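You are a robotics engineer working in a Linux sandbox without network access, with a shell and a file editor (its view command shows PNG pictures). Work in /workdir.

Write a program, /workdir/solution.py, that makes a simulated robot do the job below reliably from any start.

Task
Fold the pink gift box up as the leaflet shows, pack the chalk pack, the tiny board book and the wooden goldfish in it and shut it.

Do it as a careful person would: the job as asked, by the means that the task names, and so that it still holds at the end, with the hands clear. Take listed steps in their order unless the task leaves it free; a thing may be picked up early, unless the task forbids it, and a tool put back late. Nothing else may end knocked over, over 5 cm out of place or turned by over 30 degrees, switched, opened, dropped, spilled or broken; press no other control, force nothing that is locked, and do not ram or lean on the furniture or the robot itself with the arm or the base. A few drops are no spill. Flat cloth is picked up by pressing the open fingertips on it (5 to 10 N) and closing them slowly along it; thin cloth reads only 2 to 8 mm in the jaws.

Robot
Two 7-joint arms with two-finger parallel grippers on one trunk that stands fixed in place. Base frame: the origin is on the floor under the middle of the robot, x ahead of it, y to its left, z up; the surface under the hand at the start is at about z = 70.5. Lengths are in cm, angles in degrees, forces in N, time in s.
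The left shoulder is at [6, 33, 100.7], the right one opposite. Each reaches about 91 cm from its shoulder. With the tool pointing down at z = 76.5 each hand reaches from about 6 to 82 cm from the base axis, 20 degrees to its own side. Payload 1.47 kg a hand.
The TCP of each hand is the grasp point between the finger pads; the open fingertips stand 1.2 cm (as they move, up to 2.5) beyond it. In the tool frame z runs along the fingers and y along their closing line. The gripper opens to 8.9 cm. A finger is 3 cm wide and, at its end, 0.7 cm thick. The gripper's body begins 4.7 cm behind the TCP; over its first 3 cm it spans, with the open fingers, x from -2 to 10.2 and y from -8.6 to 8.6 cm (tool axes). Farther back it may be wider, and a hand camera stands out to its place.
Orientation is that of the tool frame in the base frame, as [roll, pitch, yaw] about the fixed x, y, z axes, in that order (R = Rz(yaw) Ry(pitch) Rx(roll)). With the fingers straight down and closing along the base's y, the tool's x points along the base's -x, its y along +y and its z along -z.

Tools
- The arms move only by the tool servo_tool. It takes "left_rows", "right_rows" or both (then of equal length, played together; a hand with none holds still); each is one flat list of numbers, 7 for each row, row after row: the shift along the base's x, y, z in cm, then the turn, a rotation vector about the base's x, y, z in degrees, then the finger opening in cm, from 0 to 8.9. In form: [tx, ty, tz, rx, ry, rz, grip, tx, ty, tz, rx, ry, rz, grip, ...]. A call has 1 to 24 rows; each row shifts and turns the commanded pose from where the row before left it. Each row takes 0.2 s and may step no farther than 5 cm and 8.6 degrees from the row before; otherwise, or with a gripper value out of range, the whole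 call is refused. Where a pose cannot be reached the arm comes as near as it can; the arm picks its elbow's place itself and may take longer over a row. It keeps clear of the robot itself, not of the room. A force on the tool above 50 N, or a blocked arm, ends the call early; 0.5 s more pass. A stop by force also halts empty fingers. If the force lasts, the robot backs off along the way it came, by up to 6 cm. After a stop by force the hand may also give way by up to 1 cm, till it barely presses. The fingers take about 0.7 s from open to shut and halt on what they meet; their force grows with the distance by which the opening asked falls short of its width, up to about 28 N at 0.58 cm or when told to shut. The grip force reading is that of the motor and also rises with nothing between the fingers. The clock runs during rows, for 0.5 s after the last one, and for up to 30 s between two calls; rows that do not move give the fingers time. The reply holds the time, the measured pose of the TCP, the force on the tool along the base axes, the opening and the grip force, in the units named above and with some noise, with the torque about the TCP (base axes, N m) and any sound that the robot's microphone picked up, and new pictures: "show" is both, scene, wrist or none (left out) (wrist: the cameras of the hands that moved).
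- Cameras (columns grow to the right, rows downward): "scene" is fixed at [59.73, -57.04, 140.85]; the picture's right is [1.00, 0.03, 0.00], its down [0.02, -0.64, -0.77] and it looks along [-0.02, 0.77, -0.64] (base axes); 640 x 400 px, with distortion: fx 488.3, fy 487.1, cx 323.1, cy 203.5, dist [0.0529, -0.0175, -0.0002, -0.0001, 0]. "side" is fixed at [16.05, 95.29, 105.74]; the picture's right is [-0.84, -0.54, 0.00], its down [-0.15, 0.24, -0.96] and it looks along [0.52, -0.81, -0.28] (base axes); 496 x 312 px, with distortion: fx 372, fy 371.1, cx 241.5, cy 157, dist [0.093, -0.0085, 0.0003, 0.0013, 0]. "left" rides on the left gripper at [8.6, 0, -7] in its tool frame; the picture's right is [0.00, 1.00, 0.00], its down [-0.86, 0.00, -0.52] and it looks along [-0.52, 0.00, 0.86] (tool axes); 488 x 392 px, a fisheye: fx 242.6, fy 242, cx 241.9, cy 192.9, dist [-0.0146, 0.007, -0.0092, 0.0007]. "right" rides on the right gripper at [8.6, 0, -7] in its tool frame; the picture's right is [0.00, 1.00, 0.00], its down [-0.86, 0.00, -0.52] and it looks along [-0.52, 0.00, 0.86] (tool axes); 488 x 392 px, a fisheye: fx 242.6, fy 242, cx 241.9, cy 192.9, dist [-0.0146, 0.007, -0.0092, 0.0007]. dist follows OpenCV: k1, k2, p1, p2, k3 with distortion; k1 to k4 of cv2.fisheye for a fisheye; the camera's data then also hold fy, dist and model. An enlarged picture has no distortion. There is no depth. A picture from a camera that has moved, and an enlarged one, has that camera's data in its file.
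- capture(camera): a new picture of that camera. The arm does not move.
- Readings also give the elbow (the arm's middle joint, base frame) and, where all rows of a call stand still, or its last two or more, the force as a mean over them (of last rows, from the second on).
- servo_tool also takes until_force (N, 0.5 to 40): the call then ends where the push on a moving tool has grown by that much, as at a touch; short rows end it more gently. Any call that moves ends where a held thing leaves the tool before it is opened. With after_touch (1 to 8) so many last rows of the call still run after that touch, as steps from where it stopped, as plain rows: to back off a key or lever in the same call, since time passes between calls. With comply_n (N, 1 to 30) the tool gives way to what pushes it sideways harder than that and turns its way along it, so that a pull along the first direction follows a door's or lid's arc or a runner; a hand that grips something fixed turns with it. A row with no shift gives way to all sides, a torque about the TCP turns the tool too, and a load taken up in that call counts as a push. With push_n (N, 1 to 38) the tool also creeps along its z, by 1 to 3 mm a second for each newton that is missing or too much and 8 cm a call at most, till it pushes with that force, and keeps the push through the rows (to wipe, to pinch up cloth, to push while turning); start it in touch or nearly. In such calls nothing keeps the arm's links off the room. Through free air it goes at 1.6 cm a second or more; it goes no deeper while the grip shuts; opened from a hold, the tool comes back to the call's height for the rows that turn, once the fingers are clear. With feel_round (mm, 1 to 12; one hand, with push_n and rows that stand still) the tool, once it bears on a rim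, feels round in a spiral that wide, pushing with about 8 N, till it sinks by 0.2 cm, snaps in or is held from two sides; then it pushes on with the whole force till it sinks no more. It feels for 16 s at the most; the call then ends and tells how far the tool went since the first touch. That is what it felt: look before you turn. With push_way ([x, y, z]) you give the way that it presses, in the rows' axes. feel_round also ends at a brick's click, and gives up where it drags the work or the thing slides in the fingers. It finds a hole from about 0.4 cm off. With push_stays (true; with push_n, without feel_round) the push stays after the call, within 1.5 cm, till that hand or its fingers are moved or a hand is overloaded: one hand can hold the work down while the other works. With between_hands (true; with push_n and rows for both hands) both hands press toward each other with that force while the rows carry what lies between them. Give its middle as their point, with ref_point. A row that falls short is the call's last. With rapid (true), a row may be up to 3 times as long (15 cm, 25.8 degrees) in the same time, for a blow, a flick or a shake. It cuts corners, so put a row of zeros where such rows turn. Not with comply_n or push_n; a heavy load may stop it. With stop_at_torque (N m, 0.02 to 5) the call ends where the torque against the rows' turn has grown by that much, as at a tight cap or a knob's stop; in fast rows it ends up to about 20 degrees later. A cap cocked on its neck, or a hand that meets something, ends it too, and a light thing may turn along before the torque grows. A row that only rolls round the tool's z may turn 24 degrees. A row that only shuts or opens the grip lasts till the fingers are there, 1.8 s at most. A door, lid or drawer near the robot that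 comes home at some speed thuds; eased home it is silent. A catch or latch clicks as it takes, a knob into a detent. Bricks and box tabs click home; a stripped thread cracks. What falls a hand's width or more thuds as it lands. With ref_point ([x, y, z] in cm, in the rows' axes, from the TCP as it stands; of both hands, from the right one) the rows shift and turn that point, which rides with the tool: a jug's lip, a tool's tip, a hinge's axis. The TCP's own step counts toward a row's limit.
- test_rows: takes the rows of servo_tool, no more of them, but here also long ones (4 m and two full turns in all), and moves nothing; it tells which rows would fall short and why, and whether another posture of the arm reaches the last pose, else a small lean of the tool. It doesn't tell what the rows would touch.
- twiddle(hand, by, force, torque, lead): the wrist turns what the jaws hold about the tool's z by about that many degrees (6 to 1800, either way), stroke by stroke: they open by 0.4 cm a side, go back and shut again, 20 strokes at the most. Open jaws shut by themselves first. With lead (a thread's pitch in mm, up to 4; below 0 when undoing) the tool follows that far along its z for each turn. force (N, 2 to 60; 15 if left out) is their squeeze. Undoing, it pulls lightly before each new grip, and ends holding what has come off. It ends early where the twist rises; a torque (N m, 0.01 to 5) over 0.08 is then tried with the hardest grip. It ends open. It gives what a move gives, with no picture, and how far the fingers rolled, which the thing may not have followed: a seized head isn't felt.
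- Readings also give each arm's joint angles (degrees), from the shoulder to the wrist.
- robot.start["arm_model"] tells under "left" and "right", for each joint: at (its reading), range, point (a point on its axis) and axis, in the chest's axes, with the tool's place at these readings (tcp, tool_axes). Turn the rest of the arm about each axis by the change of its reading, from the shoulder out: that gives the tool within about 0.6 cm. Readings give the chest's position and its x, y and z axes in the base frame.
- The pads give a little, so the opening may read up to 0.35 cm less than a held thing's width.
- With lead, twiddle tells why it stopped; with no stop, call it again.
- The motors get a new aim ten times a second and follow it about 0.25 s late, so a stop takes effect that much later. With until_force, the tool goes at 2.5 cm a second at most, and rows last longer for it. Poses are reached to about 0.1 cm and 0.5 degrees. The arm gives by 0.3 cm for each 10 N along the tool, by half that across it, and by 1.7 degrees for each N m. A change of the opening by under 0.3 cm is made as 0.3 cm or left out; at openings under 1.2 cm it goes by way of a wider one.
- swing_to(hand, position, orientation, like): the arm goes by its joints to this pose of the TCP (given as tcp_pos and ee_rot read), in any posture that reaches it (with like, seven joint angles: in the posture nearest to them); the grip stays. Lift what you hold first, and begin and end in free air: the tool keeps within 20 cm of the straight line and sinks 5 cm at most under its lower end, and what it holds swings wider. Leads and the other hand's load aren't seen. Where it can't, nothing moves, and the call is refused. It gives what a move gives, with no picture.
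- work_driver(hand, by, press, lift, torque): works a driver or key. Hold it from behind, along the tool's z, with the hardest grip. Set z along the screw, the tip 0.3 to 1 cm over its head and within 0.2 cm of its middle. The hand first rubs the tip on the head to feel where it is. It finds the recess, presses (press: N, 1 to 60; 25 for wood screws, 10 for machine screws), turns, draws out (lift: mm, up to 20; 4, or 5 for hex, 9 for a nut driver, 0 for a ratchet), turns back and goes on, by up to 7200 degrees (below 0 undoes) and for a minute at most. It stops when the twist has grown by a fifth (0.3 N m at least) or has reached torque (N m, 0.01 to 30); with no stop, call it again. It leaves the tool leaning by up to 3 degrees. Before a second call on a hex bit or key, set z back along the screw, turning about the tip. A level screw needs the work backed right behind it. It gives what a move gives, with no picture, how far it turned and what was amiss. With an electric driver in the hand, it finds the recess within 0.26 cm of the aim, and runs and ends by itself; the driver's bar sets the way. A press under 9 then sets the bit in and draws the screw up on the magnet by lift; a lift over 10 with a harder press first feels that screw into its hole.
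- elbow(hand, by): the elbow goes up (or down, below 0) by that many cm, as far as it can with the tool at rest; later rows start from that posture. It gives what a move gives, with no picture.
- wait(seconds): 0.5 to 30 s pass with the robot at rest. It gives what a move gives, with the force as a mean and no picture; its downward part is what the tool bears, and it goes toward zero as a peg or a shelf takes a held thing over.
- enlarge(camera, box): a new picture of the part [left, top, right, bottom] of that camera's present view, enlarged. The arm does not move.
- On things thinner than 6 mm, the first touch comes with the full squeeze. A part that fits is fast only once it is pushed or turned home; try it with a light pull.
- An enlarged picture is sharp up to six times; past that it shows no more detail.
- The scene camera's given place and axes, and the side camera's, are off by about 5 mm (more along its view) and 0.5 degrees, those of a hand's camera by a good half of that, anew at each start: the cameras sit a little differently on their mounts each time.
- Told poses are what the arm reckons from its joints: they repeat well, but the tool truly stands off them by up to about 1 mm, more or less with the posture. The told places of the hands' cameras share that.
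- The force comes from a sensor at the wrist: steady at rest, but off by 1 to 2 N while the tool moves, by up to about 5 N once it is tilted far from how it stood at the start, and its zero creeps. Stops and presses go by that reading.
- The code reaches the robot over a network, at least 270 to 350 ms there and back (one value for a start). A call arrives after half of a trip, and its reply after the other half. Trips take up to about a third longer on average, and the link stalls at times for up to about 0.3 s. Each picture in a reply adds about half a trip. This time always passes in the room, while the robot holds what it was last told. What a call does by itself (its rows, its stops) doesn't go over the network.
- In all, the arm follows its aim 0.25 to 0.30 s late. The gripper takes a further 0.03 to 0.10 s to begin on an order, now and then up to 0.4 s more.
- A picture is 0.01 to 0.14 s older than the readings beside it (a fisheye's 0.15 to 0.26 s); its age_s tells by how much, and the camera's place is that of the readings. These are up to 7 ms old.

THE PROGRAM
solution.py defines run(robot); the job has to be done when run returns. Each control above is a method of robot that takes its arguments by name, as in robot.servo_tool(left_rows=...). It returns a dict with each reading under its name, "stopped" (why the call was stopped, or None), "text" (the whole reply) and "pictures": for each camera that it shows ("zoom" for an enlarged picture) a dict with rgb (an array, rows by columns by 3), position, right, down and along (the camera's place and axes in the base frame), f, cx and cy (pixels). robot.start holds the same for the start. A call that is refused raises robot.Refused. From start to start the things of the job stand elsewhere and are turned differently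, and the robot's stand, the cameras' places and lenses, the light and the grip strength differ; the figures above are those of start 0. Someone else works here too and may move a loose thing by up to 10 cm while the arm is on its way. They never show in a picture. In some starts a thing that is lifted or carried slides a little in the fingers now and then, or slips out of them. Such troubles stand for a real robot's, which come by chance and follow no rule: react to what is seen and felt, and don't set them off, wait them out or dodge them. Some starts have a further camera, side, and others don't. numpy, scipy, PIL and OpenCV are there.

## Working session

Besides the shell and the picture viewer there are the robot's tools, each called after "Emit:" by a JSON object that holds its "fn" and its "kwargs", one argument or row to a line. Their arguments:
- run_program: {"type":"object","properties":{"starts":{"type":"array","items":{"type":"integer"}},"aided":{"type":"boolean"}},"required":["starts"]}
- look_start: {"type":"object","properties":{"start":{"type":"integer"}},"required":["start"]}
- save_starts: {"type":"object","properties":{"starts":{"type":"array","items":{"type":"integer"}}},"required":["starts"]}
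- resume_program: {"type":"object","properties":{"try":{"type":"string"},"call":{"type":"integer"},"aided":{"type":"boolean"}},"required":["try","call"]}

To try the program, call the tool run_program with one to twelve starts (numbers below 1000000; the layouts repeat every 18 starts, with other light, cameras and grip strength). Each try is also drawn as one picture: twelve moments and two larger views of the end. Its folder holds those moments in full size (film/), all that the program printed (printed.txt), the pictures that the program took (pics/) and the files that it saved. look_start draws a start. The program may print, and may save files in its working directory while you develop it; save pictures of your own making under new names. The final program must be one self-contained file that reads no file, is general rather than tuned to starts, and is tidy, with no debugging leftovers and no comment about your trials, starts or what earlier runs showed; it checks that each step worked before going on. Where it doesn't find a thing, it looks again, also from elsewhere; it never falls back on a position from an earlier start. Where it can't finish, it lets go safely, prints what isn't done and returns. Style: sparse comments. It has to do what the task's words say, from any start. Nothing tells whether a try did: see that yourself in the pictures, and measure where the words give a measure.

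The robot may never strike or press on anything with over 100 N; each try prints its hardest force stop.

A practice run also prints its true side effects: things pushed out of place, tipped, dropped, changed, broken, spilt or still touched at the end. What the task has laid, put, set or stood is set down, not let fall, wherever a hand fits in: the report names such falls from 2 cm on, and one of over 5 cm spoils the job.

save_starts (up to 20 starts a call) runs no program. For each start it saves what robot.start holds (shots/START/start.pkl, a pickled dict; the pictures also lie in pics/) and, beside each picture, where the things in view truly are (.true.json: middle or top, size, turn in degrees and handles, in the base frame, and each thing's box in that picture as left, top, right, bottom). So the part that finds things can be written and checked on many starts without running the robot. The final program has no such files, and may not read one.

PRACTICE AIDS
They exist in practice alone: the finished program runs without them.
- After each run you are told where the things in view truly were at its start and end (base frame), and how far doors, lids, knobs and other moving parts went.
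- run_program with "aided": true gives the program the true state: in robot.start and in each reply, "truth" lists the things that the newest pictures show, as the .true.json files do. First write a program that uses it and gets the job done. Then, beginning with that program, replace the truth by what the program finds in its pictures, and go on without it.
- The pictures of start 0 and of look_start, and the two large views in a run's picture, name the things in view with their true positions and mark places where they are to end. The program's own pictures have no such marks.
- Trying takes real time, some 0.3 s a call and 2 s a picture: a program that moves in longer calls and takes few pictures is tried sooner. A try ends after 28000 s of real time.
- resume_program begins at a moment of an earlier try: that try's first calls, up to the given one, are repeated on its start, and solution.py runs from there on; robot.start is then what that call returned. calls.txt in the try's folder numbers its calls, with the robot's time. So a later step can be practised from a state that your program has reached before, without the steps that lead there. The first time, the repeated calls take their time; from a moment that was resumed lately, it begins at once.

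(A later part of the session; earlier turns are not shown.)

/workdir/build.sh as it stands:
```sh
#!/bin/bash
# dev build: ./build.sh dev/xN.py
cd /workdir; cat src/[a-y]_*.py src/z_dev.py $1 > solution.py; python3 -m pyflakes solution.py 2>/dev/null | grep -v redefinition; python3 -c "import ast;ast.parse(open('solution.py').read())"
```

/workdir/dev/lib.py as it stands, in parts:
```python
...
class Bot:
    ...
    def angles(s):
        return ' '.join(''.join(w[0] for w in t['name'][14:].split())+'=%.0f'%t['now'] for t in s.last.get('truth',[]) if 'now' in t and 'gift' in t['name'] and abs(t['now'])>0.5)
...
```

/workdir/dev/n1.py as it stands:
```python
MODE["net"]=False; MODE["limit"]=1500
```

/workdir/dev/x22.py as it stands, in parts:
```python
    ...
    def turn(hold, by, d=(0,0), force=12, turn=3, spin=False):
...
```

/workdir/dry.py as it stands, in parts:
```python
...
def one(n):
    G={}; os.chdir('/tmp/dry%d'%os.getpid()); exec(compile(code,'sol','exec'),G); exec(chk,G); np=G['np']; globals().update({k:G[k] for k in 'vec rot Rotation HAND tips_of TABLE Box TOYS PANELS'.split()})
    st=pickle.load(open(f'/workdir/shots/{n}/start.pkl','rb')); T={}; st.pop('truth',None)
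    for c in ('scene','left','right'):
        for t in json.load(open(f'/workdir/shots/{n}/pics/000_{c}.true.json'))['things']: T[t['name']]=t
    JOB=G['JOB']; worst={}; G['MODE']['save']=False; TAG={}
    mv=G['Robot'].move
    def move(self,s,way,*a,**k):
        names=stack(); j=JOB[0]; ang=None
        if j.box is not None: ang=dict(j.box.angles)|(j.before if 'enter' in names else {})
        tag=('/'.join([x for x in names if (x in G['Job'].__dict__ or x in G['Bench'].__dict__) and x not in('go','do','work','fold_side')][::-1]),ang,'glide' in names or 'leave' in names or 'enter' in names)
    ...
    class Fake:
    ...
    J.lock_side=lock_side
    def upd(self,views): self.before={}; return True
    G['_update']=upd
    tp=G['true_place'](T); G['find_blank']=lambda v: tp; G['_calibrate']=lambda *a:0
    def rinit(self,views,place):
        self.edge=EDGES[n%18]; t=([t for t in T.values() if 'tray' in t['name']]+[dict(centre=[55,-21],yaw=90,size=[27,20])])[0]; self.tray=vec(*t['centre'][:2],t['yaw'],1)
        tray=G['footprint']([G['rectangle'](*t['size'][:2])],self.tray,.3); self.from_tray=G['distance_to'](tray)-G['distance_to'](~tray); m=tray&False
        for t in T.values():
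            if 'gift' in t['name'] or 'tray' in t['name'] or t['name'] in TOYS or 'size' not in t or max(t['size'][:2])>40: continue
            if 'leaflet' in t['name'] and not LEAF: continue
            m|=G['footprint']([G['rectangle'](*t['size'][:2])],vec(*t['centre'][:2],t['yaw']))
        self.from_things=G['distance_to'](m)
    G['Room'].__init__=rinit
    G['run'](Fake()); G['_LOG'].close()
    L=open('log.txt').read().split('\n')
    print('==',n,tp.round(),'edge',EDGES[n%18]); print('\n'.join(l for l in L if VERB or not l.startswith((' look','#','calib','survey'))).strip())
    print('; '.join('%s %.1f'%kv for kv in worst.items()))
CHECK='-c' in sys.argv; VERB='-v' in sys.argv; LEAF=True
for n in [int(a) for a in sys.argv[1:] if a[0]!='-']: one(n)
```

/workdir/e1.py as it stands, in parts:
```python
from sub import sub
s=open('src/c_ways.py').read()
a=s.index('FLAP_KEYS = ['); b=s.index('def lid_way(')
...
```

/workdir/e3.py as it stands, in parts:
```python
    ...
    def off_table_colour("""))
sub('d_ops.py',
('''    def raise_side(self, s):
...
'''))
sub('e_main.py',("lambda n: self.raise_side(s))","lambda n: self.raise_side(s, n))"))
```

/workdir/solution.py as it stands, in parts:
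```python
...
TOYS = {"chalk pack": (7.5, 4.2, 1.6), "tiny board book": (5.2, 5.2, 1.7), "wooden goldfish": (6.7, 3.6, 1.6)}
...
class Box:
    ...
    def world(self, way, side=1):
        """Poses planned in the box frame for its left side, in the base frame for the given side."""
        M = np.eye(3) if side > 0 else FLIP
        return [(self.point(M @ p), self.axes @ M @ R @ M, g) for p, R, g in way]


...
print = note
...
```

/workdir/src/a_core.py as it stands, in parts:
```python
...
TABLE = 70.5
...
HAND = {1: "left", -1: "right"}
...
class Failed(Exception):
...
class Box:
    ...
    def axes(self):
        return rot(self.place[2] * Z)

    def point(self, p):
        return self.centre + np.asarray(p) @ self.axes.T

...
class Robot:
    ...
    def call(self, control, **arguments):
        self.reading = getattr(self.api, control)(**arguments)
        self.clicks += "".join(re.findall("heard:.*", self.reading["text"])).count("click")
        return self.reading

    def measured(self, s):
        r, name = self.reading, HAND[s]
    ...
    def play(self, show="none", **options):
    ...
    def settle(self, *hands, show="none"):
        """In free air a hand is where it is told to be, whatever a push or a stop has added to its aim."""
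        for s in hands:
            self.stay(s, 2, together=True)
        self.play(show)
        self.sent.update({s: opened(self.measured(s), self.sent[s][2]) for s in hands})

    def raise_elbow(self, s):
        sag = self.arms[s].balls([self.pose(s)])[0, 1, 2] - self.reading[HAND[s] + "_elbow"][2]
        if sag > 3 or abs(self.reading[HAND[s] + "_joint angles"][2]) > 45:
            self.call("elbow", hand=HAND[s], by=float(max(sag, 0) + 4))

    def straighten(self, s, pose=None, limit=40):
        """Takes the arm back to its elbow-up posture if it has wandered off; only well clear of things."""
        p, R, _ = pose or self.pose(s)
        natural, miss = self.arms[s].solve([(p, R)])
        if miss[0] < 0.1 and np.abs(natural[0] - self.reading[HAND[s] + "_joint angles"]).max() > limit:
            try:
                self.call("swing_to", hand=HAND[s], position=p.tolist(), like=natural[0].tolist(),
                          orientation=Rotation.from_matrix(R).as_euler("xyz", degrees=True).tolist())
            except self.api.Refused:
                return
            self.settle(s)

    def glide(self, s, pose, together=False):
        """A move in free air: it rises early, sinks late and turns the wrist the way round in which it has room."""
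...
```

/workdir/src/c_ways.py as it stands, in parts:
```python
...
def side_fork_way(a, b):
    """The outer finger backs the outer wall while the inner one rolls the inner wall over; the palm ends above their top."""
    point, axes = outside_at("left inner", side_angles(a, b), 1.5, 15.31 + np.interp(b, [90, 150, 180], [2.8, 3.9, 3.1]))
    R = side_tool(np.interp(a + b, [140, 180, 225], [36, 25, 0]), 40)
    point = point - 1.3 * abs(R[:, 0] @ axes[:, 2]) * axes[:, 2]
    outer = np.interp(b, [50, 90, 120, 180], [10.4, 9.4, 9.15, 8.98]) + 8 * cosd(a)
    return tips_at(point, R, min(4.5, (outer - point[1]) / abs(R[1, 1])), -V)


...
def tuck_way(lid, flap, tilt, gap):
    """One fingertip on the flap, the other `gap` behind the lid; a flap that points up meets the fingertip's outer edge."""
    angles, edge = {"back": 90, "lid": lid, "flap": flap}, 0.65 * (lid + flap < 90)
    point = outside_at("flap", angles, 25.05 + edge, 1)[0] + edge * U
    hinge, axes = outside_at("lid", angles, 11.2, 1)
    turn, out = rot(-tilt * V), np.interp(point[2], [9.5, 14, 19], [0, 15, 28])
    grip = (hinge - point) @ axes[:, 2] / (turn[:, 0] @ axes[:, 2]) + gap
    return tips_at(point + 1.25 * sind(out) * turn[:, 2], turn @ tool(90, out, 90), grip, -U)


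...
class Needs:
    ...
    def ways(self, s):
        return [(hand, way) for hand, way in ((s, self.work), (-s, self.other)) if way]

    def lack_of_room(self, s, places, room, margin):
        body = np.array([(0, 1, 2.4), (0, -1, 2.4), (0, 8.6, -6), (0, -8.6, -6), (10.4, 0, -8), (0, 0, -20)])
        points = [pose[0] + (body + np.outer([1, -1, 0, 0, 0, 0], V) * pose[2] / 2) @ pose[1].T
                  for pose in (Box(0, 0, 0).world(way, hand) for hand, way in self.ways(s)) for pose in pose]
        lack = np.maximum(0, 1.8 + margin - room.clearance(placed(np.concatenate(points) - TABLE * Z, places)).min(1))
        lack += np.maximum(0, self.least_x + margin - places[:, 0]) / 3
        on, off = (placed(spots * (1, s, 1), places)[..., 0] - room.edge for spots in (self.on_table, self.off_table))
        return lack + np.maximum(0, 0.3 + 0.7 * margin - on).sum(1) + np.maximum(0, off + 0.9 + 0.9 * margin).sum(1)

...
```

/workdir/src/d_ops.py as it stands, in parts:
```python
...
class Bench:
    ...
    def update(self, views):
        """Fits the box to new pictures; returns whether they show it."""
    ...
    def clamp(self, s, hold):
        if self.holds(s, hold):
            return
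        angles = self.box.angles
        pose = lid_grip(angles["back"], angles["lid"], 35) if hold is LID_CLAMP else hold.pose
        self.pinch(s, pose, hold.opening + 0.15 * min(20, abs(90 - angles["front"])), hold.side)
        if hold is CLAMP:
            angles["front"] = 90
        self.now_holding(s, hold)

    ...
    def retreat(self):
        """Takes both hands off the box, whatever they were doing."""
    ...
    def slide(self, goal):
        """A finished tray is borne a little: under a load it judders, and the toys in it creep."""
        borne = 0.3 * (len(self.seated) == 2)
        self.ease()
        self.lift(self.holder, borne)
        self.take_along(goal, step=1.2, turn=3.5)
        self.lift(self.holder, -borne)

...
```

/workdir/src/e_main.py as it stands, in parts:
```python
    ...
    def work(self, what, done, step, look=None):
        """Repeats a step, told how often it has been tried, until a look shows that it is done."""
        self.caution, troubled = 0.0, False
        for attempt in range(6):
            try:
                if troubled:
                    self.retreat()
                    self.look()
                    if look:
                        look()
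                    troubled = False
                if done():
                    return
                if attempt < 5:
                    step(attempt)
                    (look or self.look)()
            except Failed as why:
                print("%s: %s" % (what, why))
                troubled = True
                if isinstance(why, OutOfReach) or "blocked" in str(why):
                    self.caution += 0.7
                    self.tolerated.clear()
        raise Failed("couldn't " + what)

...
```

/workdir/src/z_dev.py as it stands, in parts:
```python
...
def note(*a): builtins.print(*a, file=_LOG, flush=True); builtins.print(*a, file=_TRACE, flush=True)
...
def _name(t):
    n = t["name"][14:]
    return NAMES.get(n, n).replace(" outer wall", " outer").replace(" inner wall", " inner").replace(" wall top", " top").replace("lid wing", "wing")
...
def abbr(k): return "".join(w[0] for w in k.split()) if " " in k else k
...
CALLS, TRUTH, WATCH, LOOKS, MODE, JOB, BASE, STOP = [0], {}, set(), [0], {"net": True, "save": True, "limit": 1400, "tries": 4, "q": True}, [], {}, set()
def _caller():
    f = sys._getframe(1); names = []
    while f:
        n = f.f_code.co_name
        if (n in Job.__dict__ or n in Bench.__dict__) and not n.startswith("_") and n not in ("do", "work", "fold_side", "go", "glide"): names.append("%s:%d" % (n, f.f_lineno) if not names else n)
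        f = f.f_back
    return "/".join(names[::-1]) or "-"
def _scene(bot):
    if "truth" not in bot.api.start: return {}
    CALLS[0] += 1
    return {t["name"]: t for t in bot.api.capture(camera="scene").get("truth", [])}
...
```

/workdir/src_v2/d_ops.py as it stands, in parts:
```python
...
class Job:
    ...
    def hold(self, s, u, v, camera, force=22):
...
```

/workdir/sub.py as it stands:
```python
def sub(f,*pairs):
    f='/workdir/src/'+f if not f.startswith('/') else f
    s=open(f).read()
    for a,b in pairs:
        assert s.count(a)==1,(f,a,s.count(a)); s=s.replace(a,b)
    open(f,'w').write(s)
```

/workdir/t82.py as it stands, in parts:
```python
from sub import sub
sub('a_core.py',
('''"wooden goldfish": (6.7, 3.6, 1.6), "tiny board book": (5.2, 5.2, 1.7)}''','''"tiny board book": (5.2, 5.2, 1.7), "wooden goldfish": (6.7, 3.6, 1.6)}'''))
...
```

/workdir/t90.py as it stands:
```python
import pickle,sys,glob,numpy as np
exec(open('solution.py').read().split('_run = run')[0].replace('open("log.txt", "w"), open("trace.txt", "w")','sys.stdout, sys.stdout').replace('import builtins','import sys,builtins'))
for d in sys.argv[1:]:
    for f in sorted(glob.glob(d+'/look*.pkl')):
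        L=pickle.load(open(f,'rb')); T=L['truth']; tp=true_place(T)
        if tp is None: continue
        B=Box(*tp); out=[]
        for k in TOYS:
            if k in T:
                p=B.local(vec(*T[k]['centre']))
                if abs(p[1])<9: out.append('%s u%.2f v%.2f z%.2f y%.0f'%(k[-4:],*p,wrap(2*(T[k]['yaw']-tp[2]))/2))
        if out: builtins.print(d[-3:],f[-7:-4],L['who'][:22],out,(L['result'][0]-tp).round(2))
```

```bash
cd /workdir && python3 - <<'E'
s=open('dry.py').read()
s=s.replace("""    def upd(self,views): self.before={}; return True
""","""    def upd(self,views):
        if FUZZ:
            for k,v in self.before.items():
                r=rng.random(); self.box.angles[k]=np.float64(self.box.angles[k]+rng.normal()*2 if r<.72 else v+rng.normal()*5 if r<.86 else rng.uniform(-20,120))
            self.box.place=self.box.place+rng.normal(size=3)*.1
        self.before={}; return not(FUZZ and rng.random()<.03)
    if FUZZ:
        import types; rng=np.random.default_rng(n); G['MODE'].update(tries=9,limit=1e5); G['Arm'].solve=(lambda f:lambda self,poses,spare=1.:(np.tile(self.at,(len(poses),1)),np.zeros(len(poses))))(0)
        def work(self,what,done,step,look=None):
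            try: W(self,what,done,step,look)
            except G['Failed'] as e: G['note']('gave up',e)
        W=J.work; J.work=work; st0=Fake.servo_tool
        def servo(s,**k):
            r=st0(s,**k)
            if rng.random()<.01: r['stopped']='force limit at row 2'
            elif 'until_force' in k and rng.random()<.15: r['stopped']='touch'
            return r
        Fake.servo_tool=servo
""")
s=s.replace("CHECK='-c' in sys.argv;","FUZZ='-f' in sys.argv; CHECK='-c' in sys.argv;").replace("shots/{n}/","shots/{n%18}/")
open('dry.py','w').write(s)
E
./build.sh dev/n1.py; (timeout 280 python3 dry.py -f 0 1 2 3 4 5 6 7 8 9 10 11 > /tmp/f1.txt 2>&1 &  timeout 280 python3 dry.py -f 20 21 22 23 24 25 26 27 28 29 30 31 > /tmp/f2.txt 2>&1; wait); grep -c "^==" /tmp/f?.txt; grep -h -B3 "Error" /tmp/f?.txt | cut -c1-200; grep -h "^END\|gave up\|Not done" /tmp/f?.txt | cut -c1-30 | sort | uniq -c | sort -rn | head -20
```

```text
/tmp/f1.txt:12
/tmp/f2.txt:12
    u, s, vh = gufunc(a, signature=signature)
               ~~~~~~^^^^^^^^^^^^^^^^^^^^^^^^
    raise LinAlgError("SVD did not converge")
numpy.linalg.LinAlgError: SVD did not converge
--
    u, s, vh = gufunc(a, signature=signature)
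               ~~~~~~^^^^^^^^^^^^^^^^^^^^^^^^
    raise LinAlgError("SVD did not converge")
numpy.linalg.LinAlgError: SVD did not converge
--
    u, s, vh = gufunc(a, signature=signature)
               ~~~~~~^^^^^^^^^^^^^^^^^^^^^^^^
    raise LinAlgError("SVD did not converge")
numpy.linalg.LinAlgError: SVD did not converge
--
    n0=len(self.queue[s]); mv(self,s,way,*a,**k)
                           ~~^^^^^^^^^^^^^^^^^^^
  File "sol", line 307, in move
ValueError: cannot convert float NaN to integer
--
    u, s, vh = gufunc(a, signature=signature)
               ~~~~~~^^^^^^^^^^^^^^^^^^^^^^^^
    raise LinAlgError("SVD did not converge")
numpy.linalg.LinAlgError: SVD did not converge
--
    u, s, vh = gufunc(a, signature=signature)
               ~~~~~~^^^^^^^^^^^^^^^^^^^^^^^^
    raise LinAlgError("SVD did not converge")
numpy.linalg.LinAlgError: SVD did not converge
--
  File "/workdir/dry.py", line 50, in servo_tool
    assert np.linalg.norm(rows[:,:3],axis=1).max()<=5 and np.linalg.norm(rows[:,3:6],axis=1).max()<=8.6 and 0<=rows[:,6].min() and rows[:,6].max()<=8.9,rows
           ^^^^^^^^^^^^^^^^^^^^^^^^^^^^^^^^^^^^^^^^^^^^^^^^^^^^^^^^^^^^^^^^^^^^^^^^^^^^^^^^^^^^^^^^^^^^^^^^^^^^^^^^^^^^^^^^^^^^^^^^^^^^^^^^^^^^^^^^^^^^
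AssertionError: [[ 0.9   2.05  0.15  0.03 -4.06 -4.12  8.14]
--
  File "/workdir/dry.py", line 50, in servo_tool
    assert np.linalg.norm(rows[:,:3],axis=1).max()<=5 and np.linalg.norm(rows[:,3:6],axis=1).max()<=8.6 and 0<=rows[:,6].min() and rows[:,6].max()<=8.9,rows
           ^^^^^^^^^^^^^^^^^^^^^^^^^^^^^^^^^^^^^^^^^^^^^^^^^^^^^^^^^^^^^^^^^^^^^^^^^^^^^^^^^^^^^^^^^^^^^^^^^^^^^^^^^^^^^^^^^^^^^^^^^^^^^^^^^^^^^^^^^^^^
AssertionError: [[ 0.59 -1.58 -0.05  2.05 -0.47 -3.79  8.95]
--
  File "/workdir/dry.py", line 50, in servo_tool
    assert np.linalg.norm(rows[:,:3],axis=1).max()<=5 and np.linalg.norm(rows[:,3:6],axis=1).max()<=8.6 and 0<=rows[:,6].min() and rows[:,6].max()<=8.9,rows
           ^^^^^^^^^^^^^^^^^^^^^^^^^^^^^^^^^^^^^^^^^^^^^^^^^^^^^^^^^^^^^^^^^^^^^^^^^^^^^^^^^^^^^^^^^^^^^^^^^^^^^^^^^^^^^^^^^^^^^^^^^^^^^^^^^^^^^^^^^^^^
AssertionError: [[ 0.63 -1.77  0.17  0.08 -4.93  4.21  8.03]
--
  File "/workdir/dry.py", line 50, in servo_tool
    assert np.linalg.norm(rows[:,:3],axis=1).max()<=5 and np.linalg.norm(rows[:,3:6],axis=1).max()<=8.6 and 0<=rows[:,6].min() and rows[:,6].max()<=8.9,rows
           ^^^^^^^^^^^^^^^^^^^^^^^^^^^^^^^^^^^^^^^^^^^^^^^^^^^^^^^^^^^^^^^^^^^^^^^^^^^^^^^^^^^^^^^^^^^^^^^^^^^^^^^^^^^^^^^^^^^^^^^^^^^^^^^^^^^^^^^^^^^^
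AssertionError: [[ 0.31  1.29  0.14  0.13 -3.65 -5.27  8.31]
      3 Not done: force limit at row 2
      1 gave up couldn't lift the back
      1 END n 9 t 18
      1 END n 510 t 1630
      1 END n 501 t 1612
      1 END n 483 t 1624
      1 END n 469 t 1583
      1 END n 460 t 1517
      1 END n 450 t 1488
      1 END n 441 t 1393
      1 END n 432 t 1460
      1 END n 432 t 1383
      1 END n 420 t 1383
      1 END n 419 t 1392sol:86: Runtim
      1 END n 399 t 1295
      1 END n 397 t 1210
      1 END n 389 t 1338sol:86: Runtim
      1 END n 371 t 1251
      1 END n 361 t 1264
      1 END n 359 t 1203
```

```bash
cd /workdir && grep -h -A30 Traceback /tmp/f?.txt | grep "File \"sol\"" | grep -v "in run\|in do\|work\|logged\|lambda" | sort | uniq -c | sort -rn | head -20; cat > e4.py <<'E'
from sub import sub
sub('c_ways.py',
("""    grip = (hinge - point) @ axes[:, 2] / (turn[:, 0] @ axes[:, 2]) + gap
""","""    grip = np.clip((hinge - point) @ axes[:, 2] / (turn[:, 0] @ axes[:, 2]) + gap, 1.5, 8.9)
"""),
("min(4.5, (outer - point[1]) / abs(R[1, 1])), -V)","np.clip((outer - point[1]) / abs(R[1, 1]), 0, 4.5), -V)"))
sub('a_core.py',
("""        self.reading = getattr(self.api, control)(**arguments)
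""","""        try:
            self.reading = getattr(self.api, control)(**arguments)
        except self.api.Refused as why:
            raise Failed("%s is refused: %s" % (control, why))
"""),
("""            try:
                self.call("swing_to", hand=HAND[s], position=p.tolist(), like=natural[0].tolist(),
                          orientation=Rotation.from_matrix(R).as_euler("xyz", degrees=True).tolist())
            except self.api.Refused:
                return
            self.settle(s)
""","""            with suppress(Failed):
                self.call("swing_to", hand=HAND[s], position=p.tolist(), like=natural[0].tolist(),
                          orientation=Rotation.from_matrix(R).as_euler("xyz", degrees=True).tolist())
                self.settle(s)
"""),
("""            self.call("elbow", hand=HAND[s], by=float(max(sag, 0) + 4))
""","""            with suppress(Failed):
                self.call("elbow", hand=HAND[s], by=float(max(sag, 0) + 4))
"""))
sub('d_ops.py',("hold.opening + 0.15 * min(20, abs(90 - angles[\"front\"]))","min(8.5, hold.opening + 0.15 * min(20, abs(90 - angles[\"front\"])))"))
E
python3 e4.py; ./build.sh dev/n1.py; (timeout 280 python3 dry.py -f 0 1 2 3 4 5 6 7 8 9 10 11 > /tmp/f1.txt 2>&1 &  timeout 280 python3 dry.py -f 20 21 22 23 24 25 26 27 28 29 30 31 > /tmp/f2.txt 2>&1; wait); grep -c "^==" /tmp/f?.txt; grep -h "Error" /tmp/f?.txt | cut -c1-200;  grep -h -A30 Traceback /tmp/f?.txt | grep "File \"sol\"" | grep -v "in run\|in do\|work\|logged\|lambda" | sort | uniq -c | sort -rn | head -20; python3 t93.py | awk '{print $4}' | tr '\n' ' '
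```

```text
      7   File "sol", line 1509, in shut
      5   File "sol", line 996, in enter
      5   File "sol", line 980, in glide
      5   File "sol", line 63, in rotvec
      5   File "sol", line 388, in glide
      5   File "sol", line 306, in move
      5   File "sol", line 1485, in tuck
      4   File "sol", line 321, in play
      4   File "sol", line 274, in call
      3   File "sol", line 342, in stay
      3   File "sol", line 1716, in fold_side
      3   File "sol", line 1432, in lock_side
      1   File "sol", line 977, in go
      1   File "sol", line 359, in raise_elbow
      1   File "sol", line 307, in move
      1   File "sol", line 287, in pose
      1   File "sol", line 1490, in tuck
      1   File "sol", line 1487, in tuck
      1   File "sol", line 1003, in leave
/tmp/f1.txt:12
/tmp/f2.txt:12
0.50 1.25 1.25 0.50 0.75 1.25 1.25 0.50 0.75 1.25 1.25 0.50 0.75 1.25 1.25 0.50 0.75 0.75 0.75 1.25 1.00 0.50 0.75 1.25 1.00 1.00 1.25 1.25 1.25 1.00 0.75 0.75 1.25 1.00 0.75 1.25 0.50 0.75 
```

```bash
cd /workdir && cat > dev/n2.py <<'E'
MODE["net"]=False; MODE["limit"]=1600
_go=Bench.go
def heights(self,tag):
    self.bot.play(); T=_scene(self.bot)
    note("   ",tag," ".join("%s %.1f"%(abbr(_name(t)) or "floor",t["centre"][2]-TABLE) for n,t in sorted(T.items()) if "gift" in n and ("inner" in n or "outer" in n or n.endswith("box") or n.endswith("back wall") or n.endswith("front wall"))))
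def go(self,s,way,**o):
    if "get_under_side" in _caller() and o.get("until_force"):
        heights(self,"tipped"); r=_go(self,s,way,**o); heights(self,"in"); return r
    return _go(self,s,way,**o)
Bench.go=go
E
./build.sh dev/n2.py
```

```text
(no output)
```

Emit:
{"fn": "run_program", "kwargs": {
  "starts": [207,209,211,212],
  "aided": true
}}

```text
start 207: the program ran to its end; ended at 1119 s after 388 calls; force stops 0; side effects: none; picture: runs/079_start207/film.png
truly, at the start (base frame, cm): pink gift box middle [57.0, 28.5, 70.6], turned -115.0 degrees; chalk pack middle [60.9, -6.7, 71.9], turned -101.0 degrees; pink gift box inside top [57.4, 28.4, 70.8], turned -115.0 degrees; tiny board book middle [55.3, -16.9, 71.9], turned -84.0 degrees; wooden goldfish middle [52.1, -5.4, 71.9], turned -88.0 degrees; pink gift box front wall middle [49.5, 32.0, 70.6], turned to 0.0 degrees (shut 90.0, open 0.0); pink gift box left front ear middle [54.1, 41.8, 70.6], turned to -0.0 degrees (shut 90.0, open 0.0); wooden play tray middle [55.7, -12.4, 71.2], turned -96.0 degrees; pink gift box left outer wall middle [61.9, 39.2, 70.6], turned to -0.0 degrees (shut 90.0, open 0.0); pink gift box right front ear middle [45.0, 22.1, 70.6], turned to -0.0 degrees (shut 90.0, open 0.0); pink gift box left wall top middle [63.2, 42.2, 70.6], turned to 0.0 degrees (shut 90.0, open 0.0); pink gift box left inner wall middle [64.6, 45.1, 70.6], turned to 0.0 degrees (shut 90.0, open 0.0); pink gift box right outer wall middle [52.1, 17.9, 70.6], turned to -0.0 degrees (shut 90.0, open 0.0); pink gift box back wall middle [64.6, 25.1, 70.6], turned to -0.0 degrees (shut 90.0, open 0.0); pink gift box left back ear middle [68.9, 35.0, 70.6],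 turned to 0.0 degrees (shut 90.0, open 0.0); pink gift box right wall top middle [50.7, 14.9, 70.6], turned to 0.0 degrees (shut 90.0, open 0.0)
truly, at the end (base frame, cm): pink gift box middle [49.6, 23.9, 70.6], turned -109.0 degrees; chalk pack middle [51.7, 28.3, 71.6], turned -18.0 degrees; pink gift box inside top [49.9, 23.8, 70.8], turned -109.0 degrees; tiny board book middle [49.0, 19.5, 71.6], turned -18.0 degrees; wooden goldfish middle [50.6, 24.1, 71.6], turned -13.0 degrees; pink gift box left wall top middle [52.4, 32.0, 76.5], turned to 88.3 degrees (shut 90.0, open 0.0); pink gift box lid middle [49.6, 23.9, 76.2], turned to 91.5 degrees (shut 90.0, open 0.0); pink gift box left lid wing middle [52.2, 31.2, 74.1], turned to 90.0 degrees (shut 90.0, open 0.0); pink gift box left front ear middle [49.5, 33.0, 73.4], turned to 89.5 degrees (shut 90.0, open 0.0); pink gift box right wall top middle [46.8, 15.9, 76.5], turned to 88.0 degrees (shut 90.0, open 0.0); pink gift box left inner wall middle [52.2, 31.6, 73.6], turned to 91.0 degrees (shut 90.0, open 0.0); pink gift box left outer wall middle [52.5, 32.3, 73.6], turned to 89.5 degrees (shut 90.0, open 0.0); pink gift box left back ear middle [55.2, 31.0, 73.4], turned to 89.5 degrees (shut 90.0, open 0.0); pink gift box front wall middle [44.4, 25.7, 73.5], turned to 89.4 degrees (shut 90.0, open 0.0); pink gift box tuck flap middle [44.7, 25.6, 73.4], turned to 88.1 degrees (shut 90.0, open 0.0); pink gift box right front ear middle [43.9, 16.9, 73.4], turned to 89.5 degrees (shut 90.0, open 0.0)
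truly, parts that move: pink gift box front wall turns from 90 (shut) to 0 (open) degrees: 0 at the start, 0 to 138.4 on the way, 89.4 at the end; pink gift box left front ear turns from 90 (shut) to 0 (open) degrees: -0 at the start, -7.5 to 90 on the way, 89.5 at the end; pink gift box left outer wall turns from 90 (shut) to 0 (open) degrees: -0 at the start, -0 to 90.4 on the way, 89.5 at the end; pink gift box right front ear turns from 90 (shut) to 0 (open) degrees: -0 at the start, -7.5 to 90 on the way, 89.5 at the end; pink gift box left wall top turns from 90 (shut) to 0 (open) degrees: 0 at the start, 0 to 91 on the way, 88.3 at the end; pink gift box left inner wall turns from 90 (shut) to 0 (open) degrees: 0 at the start, 0 to 112.2 on the way, 91 at the end; pink gift box right outer wall turns from 90 (shut) to 0 (open) degrees: -0 at the start, -0 to 90.4 on the way, 89.5 at the end; pink gift box back wall turns from 90 (shut) to 0 (open) degrees: -0 at the start, -0 to 141.8 on the way, 91 at the end

start 209: the program ran to its end; ended at 1188 s after 399 calls; force stops 0; side effects: none; picture: runs/079_start209/film.png
truly, at the start (base frame, cm): pink gift box middle [59.7, 20.1, 70.6], turned -92.0 degrees; chalk pack middle [56.6, -21.5, 71.9], turned 86.0 degrees; pink gift box inside top [60.1, 20.1, 70.8], turned -92.0 degrees; tiny board book middle [61.0, -10.7, 71.9], turned 103.0 degrees; wooden goldfish middle [65.5, -21.7, 71.9], turned 99.0 degrees; pink gift box front wall middle [51.4, 20.3, 70.6], turned to 0.0 degrees (shut 90.0, open 0.0); pink gift box left front ear middle [51.9, 31.2, 70.6], turned to -0.0 degrees (shut 90.0, open 0.0); pink gift box right front ear middle [51.2, 9.4, 70.6], turned to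 -0.0 degrees (shut 90.0, open 0.0); pink gift box left outer wall middle [60.0, 31.8, 70.6], turned to -0.0 degrees (shut 90.0, open 0.0); pink gift box left wall top middle [60.1, 35.1, 70.6], turned to 0.0 degrees (shut 90.0, open 0.0); pink gift box right outer wall middle [59.4, 8.3, 70.6], turned to -0.0 degrees (shut 90.0, open 0.0); pink gift box left inner wall middle [60.2, 38.2, 70.6], turned to 0.0 degrees (shut 90.0, open 0.0); pink gift box back wall middle [68.0, 19.8, 70.6], turned to -0.0 degrees (shut 90.0, open 0.0); pink gift box right wall top middle [59.3, 5.1, 70.6], turned to 0.0 degrees (shut 90.0, open 0.0); pink gift box left back ear middle [68.2, 30.7, 70.6], turned to 0.0 degrees (shut 90.0, open 0.0); pink gift box right inner wall middle [59.2, 1.9, 70.6], turned to 0.0 degrees (shut 90.0, open 0.0)
truly, at the end (base frame, cm): pink gift box middle [54.2, 11.9, 70.6], turned -69.0 degrees; chalk pack middle [53.3, 16.8, 71.6], turned 22.0 degrees; pink gift box inside top [54.6, 12.1, 70.8], turned -69.0 degrees; tiny board book middle [56.6, 8.4, 71.6], turned -158.0 degrees; wooden goldfish middle [54.7, 13.0, 71.6], turned -153.0 degrees; pink gift box right wall top middle [57.3, 4.0, 76.4], turned to 90.9 degrees (shut 90.0, open 0.0); pink gift box lid middle [54.3, 12.0, 76.2], turned to 91.5 degrees (shut 90.0, open 0.0); pink gift box right front ear middle [54.4, 2.9, 73.4], turned to 89.5 degrees (shut 90.0, open 0.0); pink gift box right lid wing middle [57.0, 4.8, 74.1], turned to 90.4 degrees (shut 90.0, open 0.0); pink gift box front wall middle [49.1, 10.0, 73.5], turned to 89.4 degrees (shut 90.0, open 0.0); pink gift box tuck flap middle [49.4, 10.1, 73.4], turned to 88.1 degrees (shut 90.0, open 0.0); pink gift box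 right inner wall middle [57.1, 4.3, 73.6], turned to 88.4 degrees (shut 90.0, open 0.0); pink gift box right outer wall middle [57.4, 3.7, 73.6], turned to 89.5 degrees (shut 90.0, open 0.0); pink gift box left wall top middle [51.2, 19.9, 76.5], turned to 87.4 degrees (shut 90.0, open 0.0); pink gift box right back ear middle [60.0, 5.1, 73.4], turned to 89.5 degrees (shut 90.0, open 0.0); pink gift box left front ear middle [48.3, 18.8, 73.4], turned to 89.5 degrees (shut 90.0, open 0.0)
truly, parts that move: pink gift box front wall turns from 90 (shut) to 0 (open) degrees: 0 at the start, 0 to 139.2 on the way, 89.4 at the end; pink gift box left front ear turns from 90 (shut) to 0 (open) degrees: -0 at the start, -9.1 to 89.9 on the way, 89.5 at the end; pink gift box right front ear turns from 90 (shut) to 0 (open) degrees: -0 at the start, -9.1 to 90 on the way, 89.5 at the end; pink gift box left outer wall turns from 90 (shut) to 0 (open) degrees: -0 at the start, -0 to 90.4 on the way, 89.5 at the end; pink gift box left wall top turns from 90 (shut) to 0 (open) degrees: 0 at the start, 0 to 88.7 on the way, 87.4 at the end; pink gift box right outer wall turns from 90 (shut) to 0 (open) degrees: -0 at the start, -0 to 90.4 on the way, 89.5 at the end; pink gift box left inner wall turns from 90 (shut) to 0 (open) degrees: 0 at the start, 0 to 113.4 on the way, 91.9 at the end; pink gift box back wall turns from 90 (shut) to 0 (open) degrees: -0 at the start, -0 to 141.9 on the way, 91.1 at the end

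start 211: the program ran to its end; ended at 1178 s after 406 calls; force stops 0; side effects: none; picture: runs/079_start211/film.png
truly, at the start (base frame, cm): pink gift box middle [56.2, 24.7, 70.6], turned -126.0 degrees; chalk pack middle [61.2, -6.2, 71.9], turned -90.0 degrees; pink gift box inside top [56.5, 24.4, 70.8], turned -126.0 degrees; tiny board book middle [57.6, -17.3, 71.9], turned -73.0 degrees; wooden goldfish middle [52.3, -6.6, 71.9], turned -77.0 degrees; wooden play tray middle [57.2, -12.8, 71.2], turned -85.0 degrees; pink gift box front wall middle [49.6, 29.6, 70.6], turned to 0.0 degrees (shut 90.0, open 0.0); pink gift box right front ear middle [43.2, 20.7, 70.6], turned to -0.0 degrees (shut 90.0, open 0.0); green hexagon block middle [80.8, -19.9, 72.4], turned -39.0 degrees; pink gift box right outer wall middle [49.3, 15.2, 70.6], turned to -0.0 degrees (shut 90.0, open 0.0); blue cylinder block middle [80.8, -9.3, 72.4], turned -73.0 degrees; pink gift box right wall top middle [47.3, 12.6, 70.6], turned to 0.0 degrees (shut 90.0, open 0.0); yellow triangle block middle [83.5, -14.3, 72.4], turned -56.0 degrees; pink gift box right inner wall middle [45.5, 10.0, 70.6], turned to 0.0 degrees (shut 90.0, open 0.0); pink gift box left front ear middle [56.1, 38.3, 70.6], turned to -0.0 degrees (shut 90.0, open 0.0); pink gift box back wall middle [62.9, 19.7, 70.6], turned to -0.0 degrees (shut 90.0, open 0.0)
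truly, at the end (base frame, cm): pink gift box middle [49.6, 26.2, 70.6], turned -110.0 degrees; chalk pack middle [52.3, 30.3, 71.6], turned 161.0 degrees; pink gift box inside top [50.0, 26.0, 70.8], turned -110.0 degrees; tiny board book middle [49.3, 21.6, 71.6], turned -18.0 degrees; wooden goldfish middle [51.0, 26.3, 71.6], turned -22.0 degrees; pink gift box left wall top middle [52.5, 34.2, 76.5], turned to 87.7 degrees (shut 90.0, open 0.0); pink gift box lid middle [49.7, 26.1, 76.2], turned to 91.5 degrees (shut 90.0, open 0.0); pink gift box left lid wing middle [52.3, 33.3, 74.1], turned to 91.2 degrees (shut 90.0, open 0.0); pink gift box left front ear middle [49.6, 35.2, 73.4], turned to 89.5 degrees (shut 90.0, open 0.0); pink gift box right wall top middle [46.7, 18.1, 76.5], turned to 88.2 degrees (shut 90.0, open 0.0); pink gift box left inner wall middle [52.4, 33.8, 73.6], turned to 91.6 degrees (shut 90.0, open 0.0); pink gift box left outer wall middle [52.6, 34.5, 73.6], turned to 89.5 degrees (shut 90.0, open 0.0); pink gift box left back ear middle [55.3, 33.2, 73.4], turned to 89.5 degrees (shut 90.0, open 0.0); pink gift box front wall middle [44.5, 28.0, 73.5], turned to 89.4 degrees (shut 90.0, open 0.0); pink gift box tuck flap middle [44.8, 27.9, 73.4], turned to 88.1 degrees (shut 90.0, open 0.0); pink gift box right front ear middle [43.9, 19.2, 73.4], turned to 89.5 degrees (shut 90.0, open 0.0)
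truly, parts that move: pink gift box front wall turns from 90 (shut) to 0 (open) degrees: 0 at the start, 0 to 139.7 on the way, 89.4 at the end; pink gift box right front ear turns from 90 (shut) to 0 (open) degrees: -0 at the start, -10.2 to 90 on the way, 89.5 at the end; pink gift box right outer wall turns from 90 (shut) to 0 (open) degrees: -0 at the start, -0 to 90.4 on the way, 89.5 at the end; pink gift box right wall top turns from 90 (shut) to 0 (open) degrees: 0 at the start, 0 to 99.1 on the way, 88.2 at the end; pink gift box right inner wall turns from 90 (shut) to 0 (open) degrees: 0 at the start, 0 to 108.7 on the way, 91.1 at the end; pink gift box left front ear turns from 90 (shut) to 0 (open) degrees: -0 at the start, -10.2 to 89.8 on the way, 89.5 at the end; pink gift box back wall turns from 90 (shut) to 0 (open) degrees: -0 at the start, -0 to 141.1 on the way, 91 at the end; pink gift box left outer wall turns from 90 (shut) to 0 (open) degrees: -0 at the start, -0 to 90.3 on the way, 89.5 at the end

start 212: the program ran to its end; ended at 1195 s after 413 calls; force stops 0; side effects: none; picture: runs/079_start212/film.png
truly, at the start (base frame, cm): pink gift box middle [58.1, 35.4, 70.6], turned -88.0 degrees; chalk pack middle [62.8, 2.2, 71.9], turned -88.0 degrees; pink gift box inside top [58.5, 35.4, 70.8], turned -88.0 degrees; tiny board book middle [59.6, -9.0, 71.9], turned -71.0 degrees; wooden goldfish middle [53.9, 1.5, 71.9], turned -75.0 degrees; wooden play tray middle [59.0, -4.5, 71.2], turned -83.0 degrees; pink gift box front wall middle [49.9, 35.1, 70.6], turned to 0.0 degrees (shut 90.0, open 0.0); pink gift box right front ear middle [50.4, 24.2, 70.6], turned to -0.0 degrees (shut 90.0, open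 0.0); pink gift box right outer wall middle [58.6, 23.7, 70.6], turned to -0.0 degrees (shut 90.0, open 0.0); pink gift box left front ear middle [49.6, 45.9, 70.6], turned to -0.0 degrees (shut 90.0, open 0.0); pink gift box right wall top middle [58.7, 20.4, 70.6], turned to 0.0 degrees (shut 90.0, open 0.0); pink gift box right inner wall middle [58.8, 17.2, 70.6], turned to 0.0 degrees (shut 90.0, open 0.0); pink gift box left outer wall middle [57.7, 47.1, 70.6], turned to -0.0 degrees (shut 90.0, open 0.0); pink gift box right back ear middle [66.7, 24.8, 70.6], turned to 0.0 degrees (shut 90.0, open 0.0); pink gift box back wall middle [66.4, 35.7, 70.6], turned to -0.0 degrees (shut 90.0, open 0.0); pink gift box left wall top middle [57.6, 50.4, 70.6], turned to 0.0 degrees (shut 90.0, open 0.0)
truly, at the end (base frame, cm): pink gift box middle [48.8, 21.8, 70.6], turned -76.0 degrees; chalk pack middle [48.2, 26.8, 71.6], turned -166.0 degrees; pink gift box inside top [49.2, 21.9, 70.8], turned -76.0 degrees; tiny board book middle [50.4, 18.2, 71.6], turned 15.0 degrees; wooden goldfish middle [49.0, 22.7, 71.6], turned -160.0 degrees; pink gift box right wall top middle [50.9, 13.6, 76.5], turned to 88.7 degrees (shut 90.0, open 0.0); pink gift box lid middle [48.9, 21.9, 76.2], turned to 91.5 degrees (shut 90.0, open 0.0); pink gift box right front ear middle [48.0, 12.8, 73.4], turned to 89.5 degrees (shut 90.0, open 0.0); pink gift box left wall top middle [46.8, 30.1, 76.5], turned to 88.2 degrees (shut 90.0, open 0.0); pink gift box right lid wing middle [50.8, 14.4, 74.1], turned to 88.9 degrees (shut 90.0, open 0.0); pink gift box front wall middle [43.6, 20.5, 73.5], turned to 89.3 degrees (shut 90.0, open 0.0); pink gift box tuck flap middle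 [43.9, 20.6, 73.4], turned to 88.1 degrees (shut 90.0, open 0.0); pink gift box right inner wall middle [50.8, 14.0, 73.6], turned to 90.6 degrees (shut 90.0, open 0.0); pink gift box right outer wall middle [51.0, 13.3, 73.6], turned to 89.5 degrees (shut 90.0, open 0.0); pink gift box left front ear middle [43.8, 29.4, 73.4], turned to 89.5 degrees (shut 90.0, open 0.0); pink gift box right back ear middle [53.8, 14.3, 73.4], turned to 89.5 degrees (shut 90.0, open 0.0)
truly, parts that move: pink gift box front wall turns from 90 (shut) to 0 (open) degrees: 0 at the start, 0 to 137.8 on the way, 89.3 at the end; pink gift box right front ear turns from 90 (shut) to 0 (open) degrees: -0 at the start, -6.3 to 91.7 on the way, 89.5 at the end; pink gift box right outer wall turns from 90 (shut) to 0 (open) degrees: -0 at the start, -0.1 to 90.5 on the way, 89.5 at the end; pink gift box left front ear turns from 90 (shut) to 0 (open) degrees: -0 at the start, -6.3 to 90.2 on the way, 89.5 at the end; pink gift box right wall top turns from 90 (shut) to 0 (open) degrees: 0 at the start, 0 to 99 on the way, 88.7 at the end; pink gift box right inner wall turns from 90 (shut) to 0 (open) degrees: 0 at the start, 0 to 108 on the way, 90.6 at the end; pink gift box left outer wall turns from 90 (shut) to 0 (open) degrees: -0 at the start, -0 to 90.4 on the way, 89.5 at the end; pink gift box right back ear turns from 90 (shut) to 0 (open) degrees: 0 at the start, -14.9 to 145.2 on the way, 89.5 at the end
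```

```bash
cd /workdir; for d in runs/079*; do echo "== $d"; grep -v "^ look\|plan\|swing\|calibr" $d/log.txt | cut -c1-170 | grep -v " 0 n "; done
```

```text
== runs/079_start207
survey edge 41.25 tray [ 55.75 -12.    84.     0.62] things cm2 955.375
    tipped floor 1.1 back 3.6 front 4.3 li 2.4 lo 1.9 ro 0.5
    in floor 1.1 back 3.6 front 4.2 li 2.4 lo 1.9 ro 0.5
   ! 184 lock_side:1434 ['heard: click, click']
    tipped floor 1.1 back 4.0 front 3.9 li 3.2 lo 3.1 ri 3.1 ro 2.4
    in floor 1.1 front 3.9 li 3.2 lo 3.1 ri 3.1 ro 2.4
   ! 232 lock_side:1434 ['heard: click, click']
   ! 364 shut/tuck/back_up/look/go_to_look:1030 ['left hand out of reach, approached as far as the arm can: row 10 (row 10: joint 3, 7 at its end (1 is at the shoulder); 
END n 388 t 1117.5
== runs/079_start209
survey edge 46.25 tray [ 61.25 -15.25  90.     0.7 ] things cm2 566.5625
# lift the lid 1 n 62 t 165.6
    tipped floor 1.1 back 3.7 front 4.1 li 2.5 lo 2.0 ro 0.4
    in floor 1.1 back 3.8 front 4.2 li 2.7 lo 2.1 ro 0.4
   ! 201 lock_side:1434 ['heard: click, click']
    tipped floor 1.1 back 4.0 front 3.9 li 3.2 lo 3.1 ri 3.1 ro 2.4
    in floor 1.1 front 3.9 li 3.2 lo 3.0 ri 3.1 ro 2.4
   ! 243 lock_side:1434 ['heard: click, click']
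END n 399 t 1187.1
== runs/079_start211
survey edge 41.25 tray [ 57.25 -12.5   96.     0.67] things cm2 950.625
    tipped floor 1.2 back 3.7 front 4.4 li 2.6 lo 2.1 ro 0.5
    in floor 1.2 back 3.7 front 4.4 li 2.6 lo 2.1 ro 0.5
   ! 198 lock_side:1434 ['heard: click, click']
    tipped floor 1.2 back 4.1 front 4.0 li 3.2 lo 3.1 ri 3.3 ro 2.5
    in floor 1.2 front 4.0 li 3.2 lo 3.1 ri 3.3 ro 2.5
   ! 240 lock_side:1434 ['heard: click, click']
  toy chalk pack n 258 [61.25 -6.62 90.    8.25  4.  ] ([61.2, -6.2, 71.9], 90)
  toy chalk pack n 260 [61.5  -6.62 90.    8.25  4.  ] ([61.2, -6.2, 71.9], 90)
  toy tiny board book n 292 [50.65 19.16  5.71  5.7   5.07] ([50.9, 19.5, 71.6], 6)
  toy wooden goldfish n 298 [ 51.88  -6.28 104.04   7.4    3.52] ([52.3, -6.6, 71.9], 103)
  toy tiny board book n 308 [50.81 17.44  4.76  5.75  5.31] ([51.1, 17.8, 71.6], 6)
   ! 382 shut/tuck/back_up/look/go_to_look:1030 ['left hand out of reach, approached as far as the arm can: row 13 (row 13: joint 6, 7 at its end (1 is at the shoulder); 
END n 406 t 1177.1
== runs/079_start212
survey edge 40.75 tray [58.75 -4.25 96.    0.66] things cm2 833.875
  toy tiny board book n 2 [59.3  -8.65 18.43  5.06  5.06] ([59.6, -9.0, 71.9], 109)
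   ! 166 look/go_to_look:1030 ['right hand out of reach, approached as far as the arm can: row 5 (row 5: the arm is stretched; short by 0.7 cm and 2.0 degrees)']
    tipped floor 1.0 back 3.7 front 4.1 li 2.3 lo 1.8 ro 0.4
    in floor 1.0 back 3.6 front 4.1 li 2.3 lo 1.8 ro 0.4
   ! 225 lock_side:1434 ['heard: click, click']
    tipped floor 1.2 back 4.1 front 4.0 li 3.2 lo 3.1 ri 3.2 ro 2.4
    in floor 1.2 front 4.0 li 3.2 lo 3.1 ri 3.2 ro 2.4
   ! 263 lock_side:1434 ['heard: click, click']
  toy chalk pack n 293 [49.62 24.62  0.    7.75  4.25] ([49.0, 24.5, 71.6], 0)
  toy chalk pack n 309 [ 49.75  26.75 180.     7.5    4.5 ] ([49.0, 26.6, 71.6], 1)
  toy tiny board book n 309 [ 49.38  19.5  180.     5.75   5.  ] ([49.0, 19.3, 71.6], 1)
  toy chalk pack n 327 [ 49.75  26.75 180.     7.5    4.5 ] ([49.0, 26.6, 71.6], 1)
  toy wooden goldfish n 327 [49.25 22.5   0.    7.5   3.5 ] ([48.7, 22.6, 71.6], 6)
END n 413 t 1194.1
```

```bash
cd /workdir && for d in runs/079* runs/078_start210; do python3 t90.py $d | grep -v "look:10\|clamp\|now_" | tail -9 | awk 'NR==1||/look_inside|shut\/look/' | cut -c1-150; done; cat > e5.py <<'E'
from sub import sub
sub('d_ops.py',
('''"""A finished tray is borne a little: under a load it judders, and the toys in it creep."""''',
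 '''"""Once it can hold toys the box is borne a little; pressed on the table it would judder and let them creep."""'''))
sub('c_ways.py',
("""        points = [pose[0] + (body + np.outer([1, -1, 0, 0, 0, 0], V) * pose[2] / 2) @ pose[1].T
                  for pose in (Box(0, 0, 0).world(way, hand) for hand, way in self.ways(s)) for pose in pose]
""","""        points = [p + (body + np.outer([1, -1, 0, 0, 0, 0], V) * grip / 2) @ R.T
                  for hand, way in self.ways(s) for p, R, grip in Box(0, 0, 0).world(way, hand)]
"""))
sub('e_main.py',
("""    except Failed as why:
        print("Not done:", why)
        job.retreat()
""","""    except Failed as why:
        left = ["fold the box"] * (len(job.seated) < 2) + ["pack the " + toy for toy in TOYS if toy not in job.packed]
        print("Giving up: %s. Not done: %s." % (why, ", ".join(left + ["shut the lid"])))
        job.retreat()
"""))
E
python3 e5.py; cp -r src src_v6; cat src/[a-y]_*.py > solution.py; python3 -m pyflakes solution.py; wc solution.py; grep -n "open(\|pickle\|truth" solution.py
```

```text
207 029 look_inside:1657 ['pack u0.87 v2.73 z1.10 y0'] [ 0.24 -0.16  0.69]
207 031 look_inside:1657 ['pack u0.77 v4.85 z1.10 y0', 'book u0.96 v-2.50 z1.10 y0'] [ 0.28 -0.16  0.54]
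207 033 look_inside:1657 ['pack u0.77 v4.85 z1.10 y0', 'book u1.00 v-4.22 z1.10 y0', 'fish u1.06 v0.60 z1.10 y5'] [ 0.26 -0.13  0.67]
209 033 look_inside:1657 ['pack u0.83 v2.93 z1.10 y1'] [0.13 0.03 0.73]
209 035 look_inside:1657 ['pack u0.73 v4.85 z1.10 y1', 'book u0.74 v-2.40 z1.10 y1'] [0.14 0.08 0.76]
209 037 look_inside:1657 ['pack u0.83 v4.84 z1.10 y1', 'book u0.85 v-4.12 z1.10 y1', 'fish u0.71 v0.93 z1.10 y6'] [0.18 0.13 0.61]
211 031 look_inside:1657 ['pack u1.28 v2.79 z1.10 y0'] [0.07 0.01 0.21]
211 033 look_inside:1657 ['pack u1.28 v4.80 z1.10 y-1', 'book u1.17 v-2.43 z1.10 y0'] [0.12 0.06 0.19]
211 035 look_inside:1657 ['pack u1.28 v4.80 z1.10 y-1', 'book u1.20 v-4.14 z1.10 y0', 'fish u1.27 v0.68 z1.10 y-4'] [0.11 0.05 0.2 ]
212 036 look_inside:1657 ['pack u0.50 v2.90 z1.10 y0'] [0.02 0.09 0.6 ]
212 038 look_inside:1657 ['pack u0.50 v5.00 z1.10 y1', 'book u0.50 v-2.30 z1.10 y1'] [-0.    0.1   0.88]
212 040 look_inside:1657 ['pack u0.50 v5.00 z1.10 y1', 'book u0.50 v-3.90 z1.10 y1', 'fish u0.20 v1.00 z1.10 y6'] [-0.05  0.09  0.76]
210 033 look_inside:1632 ['pack u1.18 v2.69 z1.10 y0'] [ 0.18 -0.15  0.34]
210 035 look_inside:1632 ['pack u1.28 v4.59 z1.10 y-6', 'book u0.93 v-2.71 z1.10 y-89'] [ 0.16 -0.24  0.39]
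210 037 look_inside:1632 ['pack u1.28 v4.59 z1.10 y-6', 'book u1.07 v-4.23 z1.10 y-86', 'fish u0.34 v0.37 z1.10 y0'] [ 0.19 -0.24  0.28]
 1751 10584 84606 solution.py
python3.13: No module named pyflakes
```

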